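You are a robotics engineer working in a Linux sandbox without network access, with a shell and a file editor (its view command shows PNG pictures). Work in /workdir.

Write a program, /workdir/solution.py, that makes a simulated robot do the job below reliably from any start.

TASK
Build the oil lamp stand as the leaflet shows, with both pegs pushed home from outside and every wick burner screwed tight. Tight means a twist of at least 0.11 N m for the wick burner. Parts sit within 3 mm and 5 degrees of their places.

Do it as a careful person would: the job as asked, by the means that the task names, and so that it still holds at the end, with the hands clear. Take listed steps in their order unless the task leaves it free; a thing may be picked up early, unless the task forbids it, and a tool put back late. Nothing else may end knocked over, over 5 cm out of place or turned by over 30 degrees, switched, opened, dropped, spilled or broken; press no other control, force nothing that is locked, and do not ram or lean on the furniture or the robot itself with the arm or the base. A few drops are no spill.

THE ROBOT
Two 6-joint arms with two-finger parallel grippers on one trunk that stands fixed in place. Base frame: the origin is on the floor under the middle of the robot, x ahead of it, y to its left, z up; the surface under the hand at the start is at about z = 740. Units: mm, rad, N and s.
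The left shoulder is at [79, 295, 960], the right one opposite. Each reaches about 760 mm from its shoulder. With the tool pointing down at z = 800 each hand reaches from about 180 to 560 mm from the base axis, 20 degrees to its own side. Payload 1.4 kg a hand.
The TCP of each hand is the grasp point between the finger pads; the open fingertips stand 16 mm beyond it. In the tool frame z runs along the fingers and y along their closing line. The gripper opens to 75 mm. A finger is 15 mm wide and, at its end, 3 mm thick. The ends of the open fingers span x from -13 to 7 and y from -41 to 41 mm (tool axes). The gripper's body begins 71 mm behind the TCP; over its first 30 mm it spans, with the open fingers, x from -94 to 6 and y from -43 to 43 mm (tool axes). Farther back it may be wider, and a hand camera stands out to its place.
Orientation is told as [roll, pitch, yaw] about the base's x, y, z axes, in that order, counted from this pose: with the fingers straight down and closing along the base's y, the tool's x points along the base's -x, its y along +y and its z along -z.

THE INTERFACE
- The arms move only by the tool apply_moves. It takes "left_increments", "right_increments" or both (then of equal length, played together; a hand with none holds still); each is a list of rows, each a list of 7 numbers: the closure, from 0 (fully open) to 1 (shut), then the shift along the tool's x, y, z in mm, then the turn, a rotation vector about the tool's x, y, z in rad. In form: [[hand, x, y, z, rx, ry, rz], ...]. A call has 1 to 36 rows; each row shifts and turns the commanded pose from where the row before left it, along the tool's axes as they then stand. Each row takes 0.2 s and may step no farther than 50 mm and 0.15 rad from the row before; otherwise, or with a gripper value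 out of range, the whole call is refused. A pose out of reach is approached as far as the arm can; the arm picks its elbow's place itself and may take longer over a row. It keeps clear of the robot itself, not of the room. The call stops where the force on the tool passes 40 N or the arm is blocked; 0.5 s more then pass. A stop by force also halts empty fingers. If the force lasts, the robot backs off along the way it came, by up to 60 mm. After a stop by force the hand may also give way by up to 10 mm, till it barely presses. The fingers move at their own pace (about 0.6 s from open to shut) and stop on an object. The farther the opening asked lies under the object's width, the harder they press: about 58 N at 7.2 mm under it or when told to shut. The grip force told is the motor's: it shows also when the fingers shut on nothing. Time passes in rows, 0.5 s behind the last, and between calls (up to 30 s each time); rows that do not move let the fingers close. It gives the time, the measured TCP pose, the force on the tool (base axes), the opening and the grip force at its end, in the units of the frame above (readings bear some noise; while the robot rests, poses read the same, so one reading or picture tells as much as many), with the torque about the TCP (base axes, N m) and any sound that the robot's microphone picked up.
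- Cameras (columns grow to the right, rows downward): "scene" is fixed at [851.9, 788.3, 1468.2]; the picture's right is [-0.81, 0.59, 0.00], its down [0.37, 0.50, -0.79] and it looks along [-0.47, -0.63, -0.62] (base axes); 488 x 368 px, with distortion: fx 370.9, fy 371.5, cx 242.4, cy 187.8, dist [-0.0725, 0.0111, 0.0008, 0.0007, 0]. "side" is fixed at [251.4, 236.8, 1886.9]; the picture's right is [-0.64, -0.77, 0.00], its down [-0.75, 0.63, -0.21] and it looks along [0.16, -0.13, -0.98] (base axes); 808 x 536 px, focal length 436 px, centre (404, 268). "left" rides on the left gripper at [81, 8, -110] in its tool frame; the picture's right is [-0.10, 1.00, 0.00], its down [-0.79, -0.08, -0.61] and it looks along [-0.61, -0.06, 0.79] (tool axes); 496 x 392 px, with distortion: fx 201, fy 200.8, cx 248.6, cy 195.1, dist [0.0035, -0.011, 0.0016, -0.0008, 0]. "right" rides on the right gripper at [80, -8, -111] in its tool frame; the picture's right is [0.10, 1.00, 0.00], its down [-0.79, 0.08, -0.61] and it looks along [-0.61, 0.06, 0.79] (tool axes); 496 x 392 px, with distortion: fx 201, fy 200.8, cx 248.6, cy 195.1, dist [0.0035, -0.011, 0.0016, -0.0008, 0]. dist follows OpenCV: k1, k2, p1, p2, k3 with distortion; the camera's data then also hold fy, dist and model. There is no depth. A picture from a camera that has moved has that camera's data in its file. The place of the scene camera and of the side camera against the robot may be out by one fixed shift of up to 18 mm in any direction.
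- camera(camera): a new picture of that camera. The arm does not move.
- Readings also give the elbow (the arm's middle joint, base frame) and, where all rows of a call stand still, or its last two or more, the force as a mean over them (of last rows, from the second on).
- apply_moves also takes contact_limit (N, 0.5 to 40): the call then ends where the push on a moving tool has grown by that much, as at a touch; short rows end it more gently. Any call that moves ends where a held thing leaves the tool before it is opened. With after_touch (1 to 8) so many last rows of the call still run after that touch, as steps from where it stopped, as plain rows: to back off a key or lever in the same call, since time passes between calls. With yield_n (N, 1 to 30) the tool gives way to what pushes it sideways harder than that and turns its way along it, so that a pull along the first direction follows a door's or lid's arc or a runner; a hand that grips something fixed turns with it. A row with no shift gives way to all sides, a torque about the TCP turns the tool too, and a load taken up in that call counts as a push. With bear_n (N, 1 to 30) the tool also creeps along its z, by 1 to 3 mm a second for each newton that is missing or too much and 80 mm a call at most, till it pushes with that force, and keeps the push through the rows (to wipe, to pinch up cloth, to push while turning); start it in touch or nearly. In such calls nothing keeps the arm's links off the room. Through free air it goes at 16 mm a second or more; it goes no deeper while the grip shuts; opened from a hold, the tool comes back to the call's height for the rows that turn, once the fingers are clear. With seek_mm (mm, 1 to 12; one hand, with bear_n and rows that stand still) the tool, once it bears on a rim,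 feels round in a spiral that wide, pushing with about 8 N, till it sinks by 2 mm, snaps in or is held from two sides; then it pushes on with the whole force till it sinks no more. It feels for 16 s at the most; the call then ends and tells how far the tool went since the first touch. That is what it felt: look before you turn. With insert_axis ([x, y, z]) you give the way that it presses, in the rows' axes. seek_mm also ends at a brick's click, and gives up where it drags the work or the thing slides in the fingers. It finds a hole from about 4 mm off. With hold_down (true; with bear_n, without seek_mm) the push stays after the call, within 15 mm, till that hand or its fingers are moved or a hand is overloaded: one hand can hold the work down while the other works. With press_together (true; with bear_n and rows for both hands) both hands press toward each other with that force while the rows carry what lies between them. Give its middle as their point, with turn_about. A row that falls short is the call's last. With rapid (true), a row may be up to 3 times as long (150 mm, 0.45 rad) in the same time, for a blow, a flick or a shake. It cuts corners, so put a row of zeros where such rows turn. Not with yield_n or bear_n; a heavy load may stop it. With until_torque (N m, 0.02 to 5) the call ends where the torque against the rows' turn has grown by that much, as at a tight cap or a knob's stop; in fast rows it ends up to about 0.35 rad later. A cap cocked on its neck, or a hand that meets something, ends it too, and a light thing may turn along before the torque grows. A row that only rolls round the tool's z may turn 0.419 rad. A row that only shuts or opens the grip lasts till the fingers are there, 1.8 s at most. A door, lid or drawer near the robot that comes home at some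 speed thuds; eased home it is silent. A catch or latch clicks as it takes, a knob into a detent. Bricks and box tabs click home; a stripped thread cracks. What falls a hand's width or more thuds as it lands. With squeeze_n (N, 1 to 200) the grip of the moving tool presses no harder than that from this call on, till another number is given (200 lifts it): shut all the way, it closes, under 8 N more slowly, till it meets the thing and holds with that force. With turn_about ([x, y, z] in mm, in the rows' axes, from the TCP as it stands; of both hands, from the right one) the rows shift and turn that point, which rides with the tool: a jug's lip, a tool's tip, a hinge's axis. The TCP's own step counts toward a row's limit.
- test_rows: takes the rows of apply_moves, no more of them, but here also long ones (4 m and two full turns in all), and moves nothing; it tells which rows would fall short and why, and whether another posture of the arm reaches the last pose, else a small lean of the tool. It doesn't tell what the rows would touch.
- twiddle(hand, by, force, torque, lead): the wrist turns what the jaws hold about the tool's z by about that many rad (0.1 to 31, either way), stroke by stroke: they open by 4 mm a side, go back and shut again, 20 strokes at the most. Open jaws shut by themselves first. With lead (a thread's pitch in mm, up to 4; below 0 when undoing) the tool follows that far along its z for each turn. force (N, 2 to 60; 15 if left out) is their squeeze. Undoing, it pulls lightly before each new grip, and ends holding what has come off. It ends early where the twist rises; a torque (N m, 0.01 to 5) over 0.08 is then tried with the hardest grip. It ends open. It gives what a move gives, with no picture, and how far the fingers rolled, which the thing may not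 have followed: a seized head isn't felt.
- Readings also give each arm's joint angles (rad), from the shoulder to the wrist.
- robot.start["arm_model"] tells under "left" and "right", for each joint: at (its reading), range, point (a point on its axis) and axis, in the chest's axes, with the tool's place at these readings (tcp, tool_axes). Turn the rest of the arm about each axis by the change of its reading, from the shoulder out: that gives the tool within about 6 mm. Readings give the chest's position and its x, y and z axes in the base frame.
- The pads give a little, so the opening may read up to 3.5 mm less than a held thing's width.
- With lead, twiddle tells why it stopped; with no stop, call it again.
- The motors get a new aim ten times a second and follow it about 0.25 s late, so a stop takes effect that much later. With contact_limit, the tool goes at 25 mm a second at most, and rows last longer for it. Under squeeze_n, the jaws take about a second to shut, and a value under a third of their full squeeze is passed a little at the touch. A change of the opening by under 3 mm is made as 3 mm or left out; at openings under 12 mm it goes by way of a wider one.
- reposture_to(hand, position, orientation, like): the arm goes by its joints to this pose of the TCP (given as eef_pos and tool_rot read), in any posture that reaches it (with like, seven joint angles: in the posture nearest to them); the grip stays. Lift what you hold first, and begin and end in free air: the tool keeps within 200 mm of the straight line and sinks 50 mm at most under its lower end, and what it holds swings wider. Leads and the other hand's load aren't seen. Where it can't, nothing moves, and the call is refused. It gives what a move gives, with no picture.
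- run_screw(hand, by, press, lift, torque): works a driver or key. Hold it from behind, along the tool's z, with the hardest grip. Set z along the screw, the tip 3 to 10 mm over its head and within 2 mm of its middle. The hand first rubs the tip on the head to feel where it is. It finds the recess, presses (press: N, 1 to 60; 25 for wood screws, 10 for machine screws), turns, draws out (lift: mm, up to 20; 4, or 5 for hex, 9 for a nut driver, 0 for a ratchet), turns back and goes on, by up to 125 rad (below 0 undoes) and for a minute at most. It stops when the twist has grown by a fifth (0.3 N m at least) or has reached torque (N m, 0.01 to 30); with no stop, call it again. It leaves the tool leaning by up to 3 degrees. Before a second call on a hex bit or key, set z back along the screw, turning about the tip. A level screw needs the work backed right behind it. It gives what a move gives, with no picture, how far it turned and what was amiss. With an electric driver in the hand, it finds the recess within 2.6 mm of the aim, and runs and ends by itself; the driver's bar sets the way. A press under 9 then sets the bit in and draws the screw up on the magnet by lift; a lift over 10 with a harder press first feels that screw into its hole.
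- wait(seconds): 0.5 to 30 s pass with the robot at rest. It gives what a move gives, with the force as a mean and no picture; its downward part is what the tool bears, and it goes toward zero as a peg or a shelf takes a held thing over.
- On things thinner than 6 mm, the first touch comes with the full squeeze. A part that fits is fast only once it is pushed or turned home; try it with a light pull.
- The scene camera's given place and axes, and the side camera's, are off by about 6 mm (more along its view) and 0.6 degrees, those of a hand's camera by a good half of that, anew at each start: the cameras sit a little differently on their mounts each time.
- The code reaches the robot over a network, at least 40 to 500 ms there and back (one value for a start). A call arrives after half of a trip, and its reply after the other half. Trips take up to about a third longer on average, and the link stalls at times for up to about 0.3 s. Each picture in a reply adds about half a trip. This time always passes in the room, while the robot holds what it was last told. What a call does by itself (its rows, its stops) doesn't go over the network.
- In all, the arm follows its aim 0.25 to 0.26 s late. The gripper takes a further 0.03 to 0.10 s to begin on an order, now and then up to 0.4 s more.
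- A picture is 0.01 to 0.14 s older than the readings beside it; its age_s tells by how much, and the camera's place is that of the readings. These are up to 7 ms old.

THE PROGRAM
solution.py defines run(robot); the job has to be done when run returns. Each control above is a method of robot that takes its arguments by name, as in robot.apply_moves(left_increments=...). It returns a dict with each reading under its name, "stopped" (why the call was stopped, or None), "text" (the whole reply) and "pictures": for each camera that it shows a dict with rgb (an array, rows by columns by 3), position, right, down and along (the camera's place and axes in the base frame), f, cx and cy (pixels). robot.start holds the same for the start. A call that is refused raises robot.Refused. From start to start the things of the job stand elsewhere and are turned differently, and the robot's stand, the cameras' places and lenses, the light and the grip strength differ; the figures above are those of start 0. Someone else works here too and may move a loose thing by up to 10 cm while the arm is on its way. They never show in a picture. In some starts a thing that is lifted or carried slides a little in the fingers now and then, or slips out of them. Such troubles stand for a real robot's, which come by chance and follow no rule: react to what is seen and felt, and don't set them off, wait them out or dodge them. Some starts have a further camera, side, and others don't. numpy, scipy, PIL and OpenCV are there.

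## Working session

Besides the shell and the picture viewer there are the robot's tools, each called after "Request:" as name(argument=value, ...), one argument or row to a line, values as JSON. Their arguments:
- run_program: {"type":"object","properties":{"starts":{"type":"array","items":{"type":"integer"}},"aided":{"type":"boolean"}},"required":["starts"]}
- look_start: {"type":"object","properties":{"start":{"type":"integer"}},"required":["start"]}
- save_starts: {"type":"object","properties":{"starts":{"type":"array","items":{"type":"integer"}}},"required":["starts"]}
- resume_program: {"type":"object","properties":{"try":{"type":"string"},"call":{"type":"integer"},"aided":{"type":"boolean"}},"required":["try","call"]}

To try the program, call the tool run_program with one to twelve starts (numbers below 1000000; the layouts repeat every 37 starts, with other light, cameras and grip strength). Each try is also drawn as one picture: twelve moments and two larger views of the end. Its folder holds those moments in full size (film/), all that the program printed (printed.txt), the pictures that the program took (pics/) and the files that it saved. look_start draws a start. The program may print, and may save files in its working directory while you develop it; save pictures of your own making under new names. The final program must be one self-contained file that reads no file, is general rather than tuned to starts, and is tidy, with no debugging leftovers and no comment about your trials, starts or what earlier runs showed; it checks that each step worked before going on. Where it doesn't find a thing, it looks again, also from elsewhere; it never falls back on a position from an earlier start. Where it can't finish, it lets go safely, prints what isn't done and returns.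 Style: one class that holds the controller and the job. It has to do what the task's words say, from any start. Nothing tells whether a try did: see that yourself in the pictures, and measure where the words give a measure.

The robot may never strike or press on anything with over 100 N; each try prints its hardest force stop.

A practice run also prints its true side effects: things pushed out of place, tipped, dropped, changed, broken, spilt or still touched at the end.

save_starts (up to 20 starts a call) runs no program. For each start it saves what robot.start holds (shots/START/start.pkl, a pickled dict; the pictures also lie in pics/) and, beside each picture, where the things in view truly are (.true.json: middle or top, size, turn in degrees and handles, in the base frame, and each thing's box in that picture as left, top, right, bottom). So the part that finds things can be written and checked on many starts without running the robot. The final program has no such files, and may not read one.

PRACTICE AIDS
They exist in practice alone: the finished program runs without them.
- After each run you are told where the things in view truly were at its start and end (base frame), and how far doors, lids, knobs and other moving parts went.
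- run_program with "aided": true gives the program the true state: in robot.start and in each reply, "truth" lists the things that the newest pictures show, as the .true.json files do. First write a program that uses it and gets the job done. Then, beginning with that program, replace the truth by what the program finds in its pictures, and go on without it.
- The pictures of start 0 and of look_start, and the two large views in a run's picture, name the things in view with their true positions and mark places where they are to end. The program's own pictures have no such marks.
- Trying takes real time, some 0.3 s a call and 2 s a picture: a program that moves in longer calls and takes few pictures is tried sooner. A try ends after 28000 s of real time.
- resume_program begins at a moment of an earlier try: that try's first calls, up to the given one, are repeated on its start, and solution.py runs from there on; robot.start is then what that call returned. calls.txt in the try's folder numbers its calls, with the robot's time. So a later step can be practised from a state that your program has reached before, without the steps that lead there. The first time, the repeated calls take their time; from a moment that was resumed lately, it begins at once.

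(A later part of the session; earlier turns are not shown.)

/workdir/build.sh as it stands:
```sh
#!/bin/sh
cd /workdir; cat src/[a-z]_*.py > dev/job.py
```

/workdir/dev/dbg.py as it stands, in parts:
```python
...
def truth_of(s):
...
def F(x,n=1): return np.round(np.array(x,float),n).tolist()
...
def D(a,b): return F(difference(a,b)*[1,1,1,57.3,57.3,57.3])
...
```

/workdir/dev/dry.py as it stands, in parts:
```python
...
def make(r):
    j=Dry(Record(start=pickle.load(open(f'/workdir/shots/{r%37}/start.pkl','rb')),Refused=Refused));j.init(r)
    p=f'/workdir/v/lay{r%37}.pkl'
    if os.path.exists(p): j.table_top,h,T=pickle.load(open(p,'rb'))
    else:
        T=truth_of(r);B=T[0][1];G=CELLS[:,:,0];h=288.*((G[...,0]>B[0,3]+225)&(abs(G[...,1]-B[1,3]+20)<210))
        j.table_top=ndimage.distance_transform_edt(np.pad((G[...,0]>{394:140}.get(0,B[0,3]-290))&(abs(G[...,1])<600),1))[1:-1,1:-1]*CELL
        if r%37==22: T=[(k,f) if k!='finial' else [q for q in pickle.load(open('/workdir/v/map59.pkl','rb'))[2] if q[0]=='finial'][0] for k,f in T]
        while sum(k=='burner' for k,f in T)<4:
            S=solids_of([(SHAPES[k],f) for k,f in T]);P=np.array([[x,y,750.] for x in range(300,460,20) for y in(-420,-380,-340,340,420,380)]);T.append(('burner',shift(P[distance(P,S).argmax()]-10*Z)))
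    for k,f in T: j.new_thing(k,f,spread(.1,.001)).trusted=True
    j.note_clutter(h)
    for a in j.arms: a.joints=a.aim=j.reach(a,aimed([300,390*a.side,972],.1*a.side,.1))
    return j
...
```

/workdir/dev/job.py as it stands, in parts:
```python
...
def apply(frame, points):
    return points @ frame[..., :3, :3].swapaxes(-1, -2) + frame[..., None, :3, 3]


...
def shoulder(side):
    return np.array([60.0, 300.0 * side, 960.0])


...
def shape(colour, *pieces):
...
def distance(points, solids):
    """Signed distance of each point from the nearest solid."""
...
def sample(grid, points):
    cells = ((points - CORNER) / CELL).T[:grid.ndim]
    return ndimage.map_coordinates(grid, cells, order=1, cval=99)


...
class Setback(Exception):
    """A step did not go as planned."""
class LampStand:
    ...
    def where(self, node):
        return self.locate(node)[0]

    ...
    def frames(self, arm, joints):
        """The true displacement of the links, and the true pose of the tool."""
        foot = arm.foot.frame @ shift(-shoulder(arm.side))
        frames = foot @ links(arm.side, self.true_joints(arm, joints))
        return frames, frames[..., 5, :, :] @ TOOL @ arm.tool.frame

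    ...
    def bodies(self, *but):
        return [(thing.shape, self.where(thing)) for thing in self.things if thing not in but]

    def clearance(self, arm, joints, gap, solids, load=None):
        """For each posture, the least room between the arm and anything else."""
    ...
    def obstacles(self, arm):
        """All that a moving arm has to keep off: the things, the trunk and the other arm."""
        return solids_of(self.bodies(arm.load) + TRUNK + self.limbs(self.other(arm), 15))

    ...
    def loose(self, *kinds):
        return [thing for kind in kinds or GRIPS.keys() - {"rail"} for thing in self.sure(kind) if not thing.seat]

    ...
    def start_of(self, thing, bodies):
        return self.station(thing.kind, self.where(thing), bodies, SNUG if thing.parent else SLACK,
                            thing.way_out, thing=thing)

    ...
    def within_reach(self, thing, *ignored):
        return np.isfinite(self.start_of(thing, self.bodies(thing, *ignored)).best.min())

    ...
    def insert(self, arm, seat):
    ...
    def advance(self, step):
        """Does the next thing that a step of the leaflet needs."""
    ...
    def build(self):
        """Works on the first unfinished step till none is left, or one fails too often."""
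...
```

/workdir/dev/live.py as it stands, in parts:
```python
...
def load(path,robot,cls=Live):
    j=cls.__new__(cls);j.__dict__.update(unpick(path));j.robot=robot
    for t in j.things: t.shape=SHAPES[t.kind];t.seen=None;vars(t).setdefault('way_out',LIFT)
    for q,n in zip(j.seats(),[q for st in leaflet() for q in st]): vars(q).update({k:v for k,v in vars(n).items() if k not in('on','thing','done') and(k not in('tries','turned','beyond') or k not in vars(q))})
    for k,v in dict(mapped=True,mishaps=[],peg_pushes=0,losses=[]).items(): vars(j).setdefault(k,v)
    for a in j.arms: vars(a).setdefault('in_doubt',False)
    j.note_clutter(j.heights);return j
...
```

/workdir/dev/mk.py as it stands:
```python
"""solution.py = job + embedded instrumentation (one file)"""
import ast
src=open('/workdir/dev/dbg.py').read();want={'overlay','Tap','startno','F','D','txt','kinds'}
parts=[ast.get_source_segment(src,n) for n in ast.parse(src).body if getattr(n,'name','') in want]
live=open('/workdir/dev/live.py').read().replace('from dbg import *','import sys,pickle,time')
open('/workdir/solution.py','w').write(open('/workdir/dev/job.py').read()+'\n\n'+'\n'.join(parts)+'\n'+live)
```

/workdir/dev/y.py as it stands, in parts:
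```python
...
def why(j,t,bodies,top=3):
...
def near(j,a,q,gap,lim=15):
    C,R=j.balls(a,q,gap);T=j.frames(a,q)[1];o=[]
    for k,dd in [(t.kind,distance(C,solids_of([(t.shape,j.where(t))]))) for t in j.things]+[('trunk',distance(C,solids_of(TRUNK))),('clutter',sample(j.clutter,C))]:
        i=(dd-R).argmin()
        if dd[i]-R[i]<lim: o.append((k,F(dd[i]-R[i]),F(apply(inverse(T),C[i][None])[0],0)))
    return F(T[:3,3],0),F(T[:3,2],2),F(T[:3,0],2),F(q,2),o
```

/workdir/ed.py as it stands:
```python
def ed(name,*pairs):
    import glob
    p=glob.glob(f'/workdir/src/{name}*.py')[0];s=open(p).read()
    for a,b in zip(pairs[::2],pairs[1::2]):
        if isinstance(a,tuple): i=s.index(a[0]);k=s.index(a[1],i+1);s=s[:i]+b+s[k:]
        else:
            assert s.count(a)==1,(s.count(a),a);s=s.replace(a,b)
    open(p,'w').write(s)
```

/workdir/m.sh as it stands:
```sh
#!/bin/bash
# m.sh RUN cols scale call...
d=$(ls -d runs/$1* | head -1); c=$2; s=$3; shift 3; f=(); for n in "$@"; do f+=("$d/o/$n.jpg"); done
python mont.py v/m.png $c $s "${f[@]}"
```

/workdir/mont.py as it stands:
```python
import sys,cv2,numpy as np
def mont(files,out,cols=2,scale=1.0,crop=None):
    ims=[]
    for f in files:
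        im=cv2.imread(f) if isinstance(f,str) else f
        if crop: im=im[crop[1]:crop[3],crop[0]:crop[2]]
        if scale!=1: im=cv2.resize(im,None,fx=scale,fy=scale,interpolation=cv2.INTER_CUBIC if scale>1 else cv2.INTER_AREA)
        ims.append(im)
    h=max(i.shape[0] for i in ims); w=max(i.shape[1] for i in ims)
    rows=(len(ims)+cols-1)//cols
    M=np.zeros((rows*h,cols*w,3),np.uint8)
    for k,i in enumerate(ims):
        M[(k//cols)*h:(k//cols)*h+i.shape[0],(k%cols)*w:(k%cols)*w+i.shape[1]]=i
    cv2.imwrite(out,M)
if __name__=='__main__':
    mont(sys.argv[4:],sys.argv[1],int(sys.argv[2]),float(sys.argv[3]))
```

```bash
cd /workdir && sed -n '11,66p' runs/034_start119/ev.txt | grep -v "relax\| CK " | cut -c1-140; ./m.sh 034_start119 2 0.5 89 93
```

```text
  36   86.8 survey 19 missing []
  36   86.8 MOVE post[411.0, -276.0, 740.0] right -> seat [398.0, -66.0, 748.0] w 24 tilt 10 10
  38   98.6   look r check>sight 9/0  
  40  101.6   look r check>sight 8/0  
  42  104.5   look r check>sight 8/0  
  44  108.8   shut [23.3] [24]
  45  108.8   look r carry_out>pick 7/0   load post sup0.96 n56 col0.96 w0.92 step[-0.5, 0.3, 3.5, -0.0, 0.2, -0.2]
  47  110.9   look r pick>check_load 8/0   load post sup0.97 n55 col0.98 w0.88 step[0.1, 0.0, 0.0, 0.0, 0.1, -0.0]
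  49  118.0   look r align>check_load 11/0   load post sup0.95 n54 col1.00 w0.85 step[0.2, 0.0, -0.0, 0.0, 0.0, -0.0]
  51  124.6   wit True sup0.94 n38 w0.92
  53  130.7   look r align>witness 10/0   load post sup0.97 n53 col1.00 w0.94 step[0.6, -0.1, -0.4, -0.1, -1.4, -0.0]
  53  130.7   WITNESS post [0.7, -0.1, -1.3, 0.1, -0.9, 0.0]
  55  133.0   look r align>check_load 8/0   load post sup0.97 n54 col0.98 w0.96 step[0.1, 0.0, 0.0, 0.1, -0.1, -0.0]
  56  135.5   tap rim 22 [0.4, -0.1, 26.4] [-0.2, 0.0, 15.2, -0.3, -0.1, -0.1] up 0
  57  135.5   look r enter>check_load 9/0   load post sup0.92 n42 col0.98 w0.91 step[-0.0, 0.0, 0.0, 0.0, -0.0, -0.1]
  58  138.4   sink -3.0 0 [-0.0, -0.2, 14.9, -0.3, -0.1, -0.1] [-0.2, 0.2, 1.2, -0.1, 0.0, 0.0] [-0.1, 0.6, 7.4]
  60  141.4   press [(6, -1.0)] []
  61  142.8   sink -3.0 0 [-0.0, 0.1, 2.2, -0.1, -0.0, -0.1] [0.3, 0.0, 1.4, -0.1, -0.0, -0.1] [-0.2, 0.8, 7.1]
  63  145.9   press [(11, -0.5)] []
  64  147.3   sink -3.0 0 [0.4, -0.1, 1.9, -0.2, -0.0, -0.1] [-0.1, -0.0, 0.8, -0.2, 0.0, -0.1] [1.7, 1.3, 8.1]
  68  152.2   look r release>sight 9/0  
  68  152.2   confirm post [-0.1, -0.1, 0.0, -0.6, 0.2, -0.5] [0.0, 0.2, -0.1, -0.2, 0.1, -0.4]
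  68  152.2 RECOVER
  72  168.7   LOSE chimney[629.0, 118.0, 759.0] weed
  72  168.7   look l hunt>peek 5/1  
  74  175.0   look l hunt>peek 2/0  
  77  186.8   LOSE chimney[760.0, 634.0, 740.0] weed
  77  186.8   look r hunt>peek 10/1  
  80  199.0   look l hunt>peek 2/0  
  83  202.9   look l hunt>peek 1/0  
  86  208.0   LOSE chimney[738.0, 663.0, 759.0] weed
  86  208.0   look l hunt>peek 2/1  
  89  213.3   LOSE chimney[760.0, 690.0, 740.0] weed
  89  213.3   look l hunt>peek 0/1  
  91  218.7   look l hunt>peek 8/0  
  93  222.9   look l hunt>peek 8/0  
  93  222.9   missing ['chimney']
  93  222.9 MOVE post[499.0, 65.0, 740.0] left -> seat [399.0, 290.0, 748.0] w 36 tilt 20 20
  96  226.9   look l check>sight 9/0  
  99  230.3   LOSE chimney[712.0, -585.0, 759.0] weed
  99  230.3   look l check>sight 6/1  
 102  234.2   look l check>sight 6/0  
 108  243.3   shut [35.4] [36]
 109  243.3   look l carry_out>pick 4/0   load post sup0.82 n99 col0.99 w0.64 step[-0.7, 0.0, 0.4, 0.1, 0.2, 0.1]
 112  246.2   look l pick>check_load 5/0   load post sup0.84 n98 col0.97 w0.72 step[0.7, -0.3, -0.1, -0.1, -0.2, 0.0]
 114  252.7   look l align>check_load 8/0   load post sup0.82 n98 col0.97 w0.68 step[-0.0, -0.5, -0.1, -0.3, 0.0, -0.0]
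```

View /workdir/v/m.png

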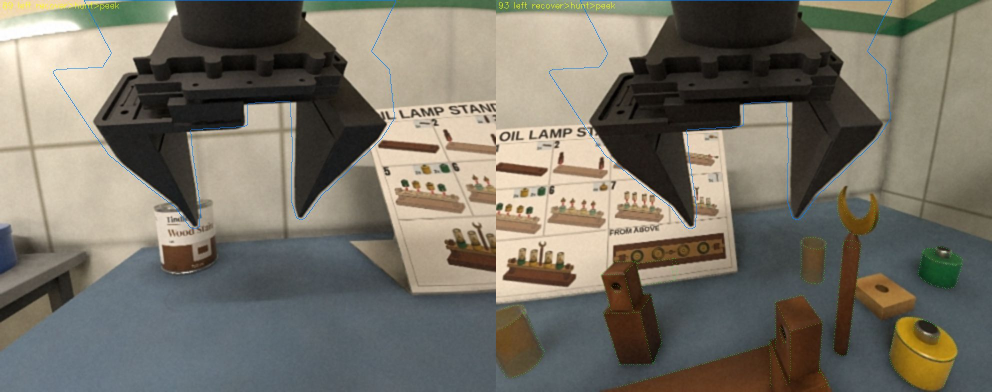

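```bash
cd /workdir && sed -n '/^def propose/,/^def /p' src/b_see.py; grep -n "^CELL" -A3 src/b_see.py; ./py - <<'E'
import sys;sys.path.insert(0,'dev')
from dbg import *
M=[]
for r in range(37):
    for k,f in truth_of(r): M.append((round(min(np.linalg.norm((f[:3,3]-shoulder(s))[:2]) for s in(1,-1))),k,r,F(f[:2,3],0)))
print(sorted(M)[-6:])
E
```

```text
def propose(view, kind, patch, ignored, level):
    """The resting poses in which a part best covers a patch, each with its overlap."""
    form, counted, area, result = SHAPES[kind], 1 - ignored, cv2.countNonZero(patch), []
    flat = on_level(view, np.argwhere(patch)[::1 + area // 300, ::-1], level + 10)[:, :2]
    along = np.linalg.eigh(np.cov(flat.T))[1][:, 1]
    for family in RESTS[kind]:
        family = spin(np.arctan2(along[1], along[0]) * Z) @ family
        height = level + apply(family[0], form.solids[:1, :3])[0, 2]
        place = aim = on_level(view, centroid(patch), height)[0] * [1, 1, 0] + level * Z
        if not (140 < aim[0] < 900 and abs(aim[1]) < 800):
            continue
        scored = []
        for rest, _ in itertools.product(family, range(3 if len(family) < 3 or area > 3000 else 2)):
            mask = silhouette(view, [(form, shift(place) @ rest)]) & counted
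            size, common = cv2.countNonZero(mask), cv2.countNonZero(mask & patch)
            if not scored and not area / 4 < size < area * 4:
                break
            scored.append((common / (size + area - common), shift(place) @ rest))
            place = place + (aim - on_level(view, centroid(mask if size else patch), height)[0]) * [1, 1, 0]
        result += sorted(scored, key=lambda each: each[0])[-1:]
    return result


# ---------------------------------------------------------------- what else stands on the table

CELL, CORNER = 8.0, np.array([120, -800, TABLE])
CELLS = CORNER + CELL * np.moveaxis(np.indices((100, 200, 36)), 0, -1).astype(np.float32)


def carve(views, bodies):
272:CELL, CORNER = 8.0, np.array([120, -800, TABLE])
273:CELLS = CORNER + CELL * np.moveaxis(np.indices((100, 200, 36)), 0, -1).astype(np.float32)
274-
275-
276-def carve(views, bodies):
[(670, 'finial', 33, [665.0, 11.0]), (677, 'post', 18, [708.0, -105.0]), (678, 'post', 26, [707.0, -99.0]), (703, 'chimney', 0, [762.0, -261.0]), (704, 'yellow', 26, [711.0, -33.0]), (707, 'yellow', 36, [765.0, -354.0])]
```

```bash
cd /workdir && python3 - <<'E'
from ed import ed
ed('b','''        if not (140 < aim[0] < 900 and abs(aim[1]) < 800):
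''','''        if aim[0] < 140 or abs(aim[1]) > 800 or np.linalg.norm((aim - shoulder(np.sign(aim[1])))[:2]) > 770:
''')
E
./build.sh; cp runs/033_start82/lay.pkl v/lay8.pkl 2>/dev/null || rm v/lay8.pkl; (./py dev/dry.py "list(range(0,37,2))" > v/dry_a.txt 2>&1 &); timeout 575 ./py dev/dry.py "list(range(1,37,2))" > v/dry_b.txt 2>&1; cat v/dry_a.txt v/dry_b.txt | sed 's/ s[0-9]*//g; s/\(po\|gr\|ye\|bu\|ch\)[LR] //g' | cut -c1-260
```

```text
0 30s p235 m321 peL peR fiR | ok 
2 33s p233 m317 peR peL fiR | ok 
4 45s p250 m335 peL peR fiR* fiR* fiR | [('Setback: no clear way for the right arm', 1)] 
6 31s p232 m315 peL peR fiR | ok 
8 58s p256 m342 peL* peL chR* fiR* peR fiR | ok 
10 33s p231 m310 peL peL fiR | ok 
12 49s p247 m328 peR* peR peL* peL fiR | ok 
14 53s p248 m335 peL* peL peL* peR fiR | ok 
16 48s p238 m325 peL peL* peR fiL | ok 
18 53s p240 m320 fiR* peR peL fiR | ok 
20 46s p232 m319 peL peR fiR | ok 
22 49s p241 m324 peL peR* peR fiR | ok 
1 37s p240 m324 peR peL* peL fiR | ok 
3 31s p233 m317 peL peR fiR | ok 
5 39s p241 m325 peR peL* peL fiR | ok 
7 31s p232 m310 peR peL fiR | ok 
9 33s p232 m315 peR peL fiL | ok 
11 38s p237 m319 peR peL* peL fiR | ok 
13 32s p233 m315 peL peR fiR | ok 
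15 35s p230 m312 peR peL fiR | ok {'pick>approach>glide:green': '0.0/503'}
17 52s p247 m334 peL* peL peR* peR fiR | ok 
19 40s p233 m314 peL peR fiR | ok 
21 42s p232 m312 peR peL fiR | ok 
23 41s p233 m317 peR peL fiR | ok 
25 42s p232 m320 peL peR fiR | ok 
27 42s p232 m313 peR peL fiR | ok 
```

```bash
cd /workdir && cat > dev/z5.py <<'E'
from y import *
import dry
class V(Dry):
    def route(s,a,goal,gap):
        try: return super().route(a,goal,gap)
        except Setback:
            S=s.obstacles(a);print('NOWAY',[f.name for f in traceback.extract_stack()[-7:-1]],a.load and a.load.kind)
            for q in(a.joints,goal):
                print('  ',F(s.clearance(a,q,gap,S,a.load)),near(s,a,q,gap,8))
                if a.load:
                    P=apply(s.frames(a,q)[1]@a.load.frame,a.load.shape.skin);print('   load',F(distance(P,S).min()),F(sample(s.clutter,P).min()),F(P[:,2].min()))
            pickle.dump((a.joints,goal),open('/workdir/v/noway.pkl','wb'));raise
    def carry_out(s,m):
        if m.thing.kind=='finial': print('move',F(s.where(m.thing)[:3,3],0),F(m.end.frame[:3,3],0),F(m.tools[:2,:3,2],2),bool(m.end.seat))
        super().carry_out(m)
dry.Dry=V
j=make(int(sys.argv[1]));j.build()
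E
./py dev/z5.py 4; grep -h "no clear way" -B3 runs/034_*/ev.txt | grep -v "look\|relax" | cut -c1-170
```

```text
move [631.0, -173.0, 740.0] [340.0, 165.0, 740.0] [[0.51, 0.79, -0.34], [-0.24, 0.91, -0.34]] False
NOWAY ['carry_out', 'carry_out', 'carry_out', 'set_down', 'travel', 'travel'] finial
   17.0 ([627.0, -179.0, 847.0], [0.51, 0.79, -0.34], [-0.19, -0.29, -0.94], [0.0, 0.87, 1.55, -0.27, 0.66, -0.48], [('finial', 0.0, [-4.0, -7.0, 6.0])])
   load 61.0 42.2 755.0
   17.0 ([342.0, 157.0, 847.0], [-0.24, 0.91, -0.34], [0.09, -0.33, -0.94], [0.79, 0.75, 1.77, -0.33, 0.62, -0.53], [])
   load 112.9 339.8 755.0
Setback: no clear way for the right arm
move [631.0, -173.0, 740.0] [340.0, 165.0, 740.0] [[0.51, 0.79, -0.34], [-0.24, 0.91, -0.34]] False
move [340.0, 165.0, 740.0] [512.0, -30.0, 824.0] [[0.43, 0.75, -0.5], [0.87, 0.01, -0.5]] True
1220 2710.1   shut [13.0] [14]
1223 2712.7 SETBACK Setback no clear way for the right arm advance>carry_out>set_down>travel>route
--
1252 2766.4 SETBACK Setback no clear way for the right arm advance>carry_out>set_down>travel>route
```

```bash
cd /workdir && python3 - <<'E'
from ed import ed
ed('d','''    def route(self, arm, goal, gap):
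''','''    def route(self, arm, goal, gap, tries=3):
''','''        raise Setback("no clear way for the %s arm" % arm.name)
''','''        if tries > 1:
            return self.route(arm, goal, gap, tries - 1)
        raise Setback("no clear way for the %s arm" % arm.name)
''','''            [[220, 0, -60]], [[520, 0, 160]], (40, 1, 3)))[:, 0]''','''            [[220, 0, -60]], [[520, 0, 220]], (40, 1, 3)))[:, 0]''')
E
./build.sh; timeout 500 ./py dev/dry.py "[29,31,33,35,4]" > v/dry_b.txt 2>&1; (tail -n +13 v/dry_a.txt; cat v/dry_b.txt) | sed 's/ s[0-9]*//g; s/\(po\|gr\|ye\|bu\|ch\)[LR] //g' | cut -c1-260
```

```text
24 48s p239 m322 peL peL* peR fiR | ok 
26 67s p260 m353 yeR* fiR* peL peR* peR fiR | ok {'fit_rail>approach>settle>glide:rail': '-8.2/105', 'fit_rail>let_rail_go>back_off>glide:rail': '-8.1/126'}
28 71s p247 m333 peL fiR* peR* peR fiR | ok 
30 45s p232 m317 peR peL fiR | ok 
32 58s p240 m324 peL peR* peR fiR | ok 
29 35s p234 m319 peR peL fiR | ok 
31 38s p234 m320 peR peL fiR | ok 
33 50s p241 m326 peL peR fiR* fiL | ok 
35 6s p9 m24 | [('Setback: no grip reaches the post', 1), ('Setback: the post is not found', 11), ('Not done: post, rail, peg, peg, green, yellow, yellow, green, burner, ', 1)] 
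4 66s p250 m335 peL peR fiR* fiR* fiR | [('Setback: no clear way for the right arm', 1)] 
```

```bash
cd /workdir && ls -la v/lay35.pkl; cat > dev/z4.py <<'E'
from y import *
j=make(35);j.advance(j.steps[0])
print([(t.kind,F(j.where(t)[:3,3],0)) for t in j.things])
for t in j.loose('post'):
    st=j.start_of(t,j.bodies(t));s2=j.start_of(t,j.bodies(*j.loose()));print(F(j.where(t)[:3,3],0),F(j.where(t)[:3,2],1),st.best.min(1).round(1),s2.best.min(1).round(1))
    if np.isinf(st.best.min()): why(j,t,j.bodies(t),3)
print([(t.kind,F(j.where(t)[:3,3],0)) for t in j.loose() if not j.within_reach(t)])
print(j.table_top.shape,[ (x,F(sample(j.table_top,np.array([[x,0,750.]])))) for x in range(140,300,20)])
E
./py dev/z4.py; grep -n "^35 " -r v/*.txt | cut -c1-200
```

```text
[('base', [404.0, -7.0, 740.0]), ('rail', [304.0, -53.0, 740.0]), ('post', [518.0, 359.0, 740.0]), ('peg', [217.0, 106.0, 748.0]), ('post', [625.0, -192.0, 740.0]), ('peg', [187.0, 29.0, 748.0]), ('green', [527.0, 65.0, 740.0]), ('chimney', [386.0, 317.0, 740.0]), ('yellow', [536.0, 219.0, 740.0]), ('chimney', [194.0, 253.0, 740.0]), ('yellow', [511.0, -114.0, 740.0]), ('chimney', [363.0, -312.0, 740.0]), ('green', [535.0, -460.0, 740.0]), ('chimney', [660.0, -374.0, 740.0]), ('finial', [374.0, -450.0, 740.0]), ('burner', [276.0, 215.0, 740.0]), ('burner', [300.0, 420.0, 740.0]), ('burner', [420.0, 420.0, 740.0]), ('burner', [440.0, -380.0, 740.0])]
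[518.0, 359.0, 740.0] [0.0, 0.0, 1.0] [0.3 inf] [0.3 inf]
[625.0, -192.0, 740.0] [0.0, 0.0, 1.0] [inf inf] [inf inf]
  left reach by stage [0 0 0 0] all 0
  right reach by stage [21 21 21 22] all 20
    ((-6, 'clutter', 0, 0, [635, -214, 832]), 'r', 20, [0.87, 0, -0.5], [-0.5, 0, -0.9], [0.24, 0.73, 1.8, -0.43, 1.78, 0.12])
    ((-6, 'clutter', 0, 0, [635, -214, 831]), 'r', 20, [0.83, 0, -0.56], [-0.6, 0, -0.8], [0.24, 0.73, 1.73, -0.29, 1.77, 0.14])
    ((-6, 'clutter', 0, 0, [634, -214, 833]), 'r', 20, [0.94, 0, -0.34], [-0.3, 0, -0.9], [0.25, 0.76, 1.94, -0.78, 1.81, 0.09])
[('post', [625.0, -192.0, 740.0])]
(100, 200) [(140, [28.0]), (160, [48.0]), (180, [68.0]), (200, [88.0]), (220, [108.0]), (240, [128.0]), (260, [148.0]), (280, [168.0])]
v/dry_b.txt:4:35 6s p9 m24 poL | [('Setback: no grip reaches the post', 1), ('Setback: the post is not found', 11), ('Not done: post, rail, peg, peg, green, yellow, yellow, green, burner, ', 1)] ls: cannot access 'v/lay35.pkl': No such file or directory
```

```bash
cd /workdir && sed -i 's/B\[0,3\]+225)/B[0,3]+225+50*(r%37==35))/' dev/dry.py && (./py dev/dry.py "[35]" | sed 's/ s[0-9]*//g' | cut -c1-300 > v/dry_b.txt &) ; cat > dev/z6.py <<'E'
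from y import *
import dry
class V(Dry):
    def route(s,a,goal,gap,tries=3):
        if a.load and a.load.kind=='finial' and tries==3 and not getattr(s,'did',0):
            s.did=1;import job;D=csgraph.dijkstra;n=[0]
            class C:
                @staticmethod
                def dijkstra(c,**k):
                    r=D(c,**k);n[0]+=1
                    if r[1][0]<0 or n[0]%120==0: print('it',n[0],'nodes',len(c),'open from start',np.isfinite(c[0]).sum(),'goal',np.isfinite(c[1]).sum(),'len',r[0][0])
                    return r
            job.csgraph=C
            for k in range(3):
                n[0]=0;t=time.time()
                try: w=super().route(a,goal,gap,1);print('ok',n,F(s.frames(a,w)[1][:,:3,3],0),time.time()-t)
                except Setback: print('fail',n,time.time()-t)
            sys.exit()
        return super().route(a,goal,gap,tries)
dry.Dry=V
j=make(4);j.build()
E
./py dev/z6.py; cat v/dry_b.txt
```

```text
it 120 nodes 65 open from start 44 goal 55 len 930.6806569498413
it 240 nodes 65 open from start 47 goal 52 len 930.6806569498413
it 360 nodes 65 open from start 47 goal 52 len 930.6806569498413
fail [360] 1.182814598083496
it 120 nodes 67 open from start 48 goal 57 len 934.261770625625
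it 240 nodes 67 open from start 51 goal 54 len 932.992331049996
it 360 nodes 67 open from start 51 goal 54 len 932.992331049996
fail [360] 1.147904872894287
it 120 nodes 65 open from start 44 goal 54 len 927.519783126632
it 240 nodes 65 open from start 47 goal 51 len 927.519783126632
it 360 nodes 65 open from start 47 goal 51 len 927.519783126632
fail [360] 1.152522087097168
```

```bash
cd /workdir && python3 - <<'E'
from ed import ed
ed('d','''    def route(self, arm, goal, gap, tries=3):
''','''    def route(self, arm, goal, gap):
''','''        if tries > 1:
            return self.route(arm, goal, gap, tries - 1)
''','','for _ in range(120):','for _ in range(600):')
E
./build.sh; sed -i 's/super().route(a,goal,gap,1)/super().route(a,goal,gap)/; s/super().route(a,goal,gap,tries)/super().route(a,goal,gap)/; s/%120==0/%600==0/' dev/z6.py; ./py dev/z6.py; cat v/dry_b.txt
```

```text
ok [122] [[627.0, -179.0, 847.0], [578.0, -190.0, 1087.0], [342.0, 157.0, 1017.0], [342.0, 157.0, 847.0]] 0.9756515026092529
ok [121] [[627.0, -179.0, 847.0], [578.0, -190.0, 1087.0], [342.0, 157.0, 1017.0], [342.0, 157.0, 847.0]] 0.9322216510772705
ok [123] [[627.0, -179.0, 847.0], [578.0, -190.0, 1087.0], [342.0, 157.0, 1017.0], [342.0, 157.0, 847.0]] 1.1861052513122559
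35 78s p240 m325 poL poR peL peR* peR yeR grR yeL grL buR buL buL buL chR chL chR chL fiR | ok 
```

```bash
cd /workdir; ./py dev/mk.py; grep -l "slipped\|left the\|STOP" runs/0[23]*/ev.txt; grep -h "STOP" runs/03[0-4]*/ev.txt | grep -v "blocked" | cut -c1-220 | head; for f in runs/03[034]_*/ev.txt; do n=$(grep -c "SLID" $f); [ $n -gt 0 ] && echo -n "${f:5:12}:$n "; done
```

```text
runs/030_start15/ev.txt
runs/033_start105/ev.txt
runs/033_start81/ev.txt
runs/033_start89/ev.txt
runs/033_start92/ev.txt
 691 1237.2   STOP stopped in row 10 (right hand): the held thing left the tool; the commanded pose is now the measured one right joints allow a turn about the tool's z of: [1.92, -2.269] | stopped in row 10 (right hand)
033_start101:3 033_start105:3 033_start81/:4 033_start82/:1 033_start89/:1 033_start92/:2 033_start96/:4 034_start111:1 034_start115:2 034_start119:1 034_start121:1 034_start132:1 034_start15/:1 
```

```bash
cd /workdir && sed -n '/^ 691/,$p' runs/030_start15/ev.txt | grep -v "relax\| CK " | cut -c1-150 | head -30; grep -h "SLID" runs/034_*/ev.txt; cat dev/dbg.py | sed -n '/^class Tap/,/^def /p' | head -30; tail -5 runs/034_start15/printed.txt
```

```text
 691 1237.2   STOP stopped in row 10 (right hand): the held thing left the tool; the commanded pose is now the measured one right joints allow a turn 
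 692 1242.3 SETBACK Setback the arm met something advance>carry_out>insert>travel>follow
 692 1242.3 RECOVER
 693 1243.2   LOSE green[448.0, -237.0, 871.0] let_go
 698 1253.1   look r hunt>peek 11/0  
 700 1258.2   look r hunt>peek 8/1 ['chimney:0.27/0.40/0.31/b0.6'] 
 702 1263.3   look r hunt>peek 7/2 ['chimney:0.47/0.65/0.26/b0.3'] 
 704 1267.6   look r hunt>peek 8/1 ['chimney:0.32/0.68/0.29/b0.3'] 
 706 1274.6   look r hunt>peek 7/1  
 708 1278.4   look r hunt>peek 7/1  
 710 1281.8   look r hunt>peek 8/0  
 712 1287.8   look r hunt>peek 6/0  
 712 1287.8   missing []
 712 1287.8 MOVE yellow[326.0, 468.0, 740.0] left -> seat [459.0, 68.0, 825.0] w 44 tilt 10 10
 715 1295.9   look l check>sight 7/1 ['peg:0.48/0.96/0.57/b0.0'] 
 717 1299.0   look l check>sight 5/3 ['peg:0.36/0.86/0.44/b0.0', 'chimney:0.49/0.97/0.39/b0.0'] 
 719 1301.9   look l check>sight 7/1 ['chimney:0.55/0.99/0.53/b0.0'] 
 721 1306.5   shut [42.9] [44]
 722 1306.5   look l carry_out>pick 7/0   load yellow sup0.65 n104 col0.63 w0.64 step[-0.1, -0.1, 1.0, 0.1, -0.1, 0.0]
 724 1308.8   look l check_load>sight 6/0   load yellow sup0.54 n106 col0.63 w0.49 step[0.2, -0.1, 0.1, -0.1, -0.2, -0.0]
 727 1318.4   look l check_load>sight 12/0   load yellow sup0.60 n107 col0.65 w0.55 step[0.3, -0.3, -0.1, -0.2, -0.3, -0.0]
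 732 1324.5   look l check_load>sight 10/1 ['green:0.44/0.67/0.40/b0.0']  load yellow sup0.76 n107 col0.67 w0.72 step[0.6, -0.4, -0.2, -0.2, -0.4, -0.
 733 1326.9   tap rim 12 [0.2, 0.1, 17.0] [-0.9, -0.9, 7.0, -0.1, 0.2, 0.0] up 0
 734 1326.9   look l check_load>sight 11/1 ['green:0.57/0.60/0.50/b0.0']  load yellow sup0.69 n76 col0.44 w0.58 step[-0.1, 0.0, -0.0, 0.0, 0.0, -0.0]
 735 1329.3   sink -3.0 [-0.7, -1.3, 6.9, -0.2, 0.2, 0.0] [-0.8, -1.4, -1.2, -0.2, 0.1, 0.0] [0.1, 0.9, 3.2]
 739 1334.2   look l release>sight 12/1 ['green:0.35/0.89/0.37/b0.0'] 
 739 1334.2   confirm yellow [-0.7, -1.5, -1.5, 0.3, -0.6, 0.0] [-0.1, -0.4, -0.0, 0.1, -0.1, 0.0]
 739 1334.2 MOVE green[581.0, 174.0, 740.0] left -> seat [458.0, -105.0, 825.0] w 44 tilt 45 45
 741 1341.7   look l check>sight 6/0  
 743 1344.9   look l check>sight 7/0  
 419  715.0   SLID yellow [-0.2, -0.0, -3.8] 0.58
1191 2644.0   SLID chimney [-0.5, -0.4, -2.0] 0.7
1206 2675.0   SLID chimney [-0.2, -0.1, -1.6] 0.73
1066 2241.8   SLID chimney [0.3, 0.8, -8.4] 0.57
 494  966.0   SLID yellow [-0.1, -0.1, -2.4] 0.77
 433  930.5   SLID burner [0.0, -0.1, -2.6] 0.8
  70  148.8   SLID post [0.4, -0.5, -1.7] 0.73
class Tap:
    """logs all calls"""
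    def __init__(s,r): s.r=r;s.start=r.start;s.Refused=r.Refused;s.log=[];s.n=0
    def __getattr__(s,name):
        def f(**k):
            o=getattr(s.r,name)(**k);s.n+=1
            c={q:v for q,v in o.items() if q!='pictures'};c['pictures']={n:{q:v for q,v in p.items() if q!='rgb'} for n,p in o.get('pictures',{}).items()}
            s.log=s.log[-20:]+[(name,k,c)]
            with open('log.pkl','ab') as f: pickle.dump((name,k,c),f)
            return o
        return f
def seed_truth(j,s):
Setback: the hand does not get to the post
Setback: the chimney is not where it was
The lamp stand is built.
```

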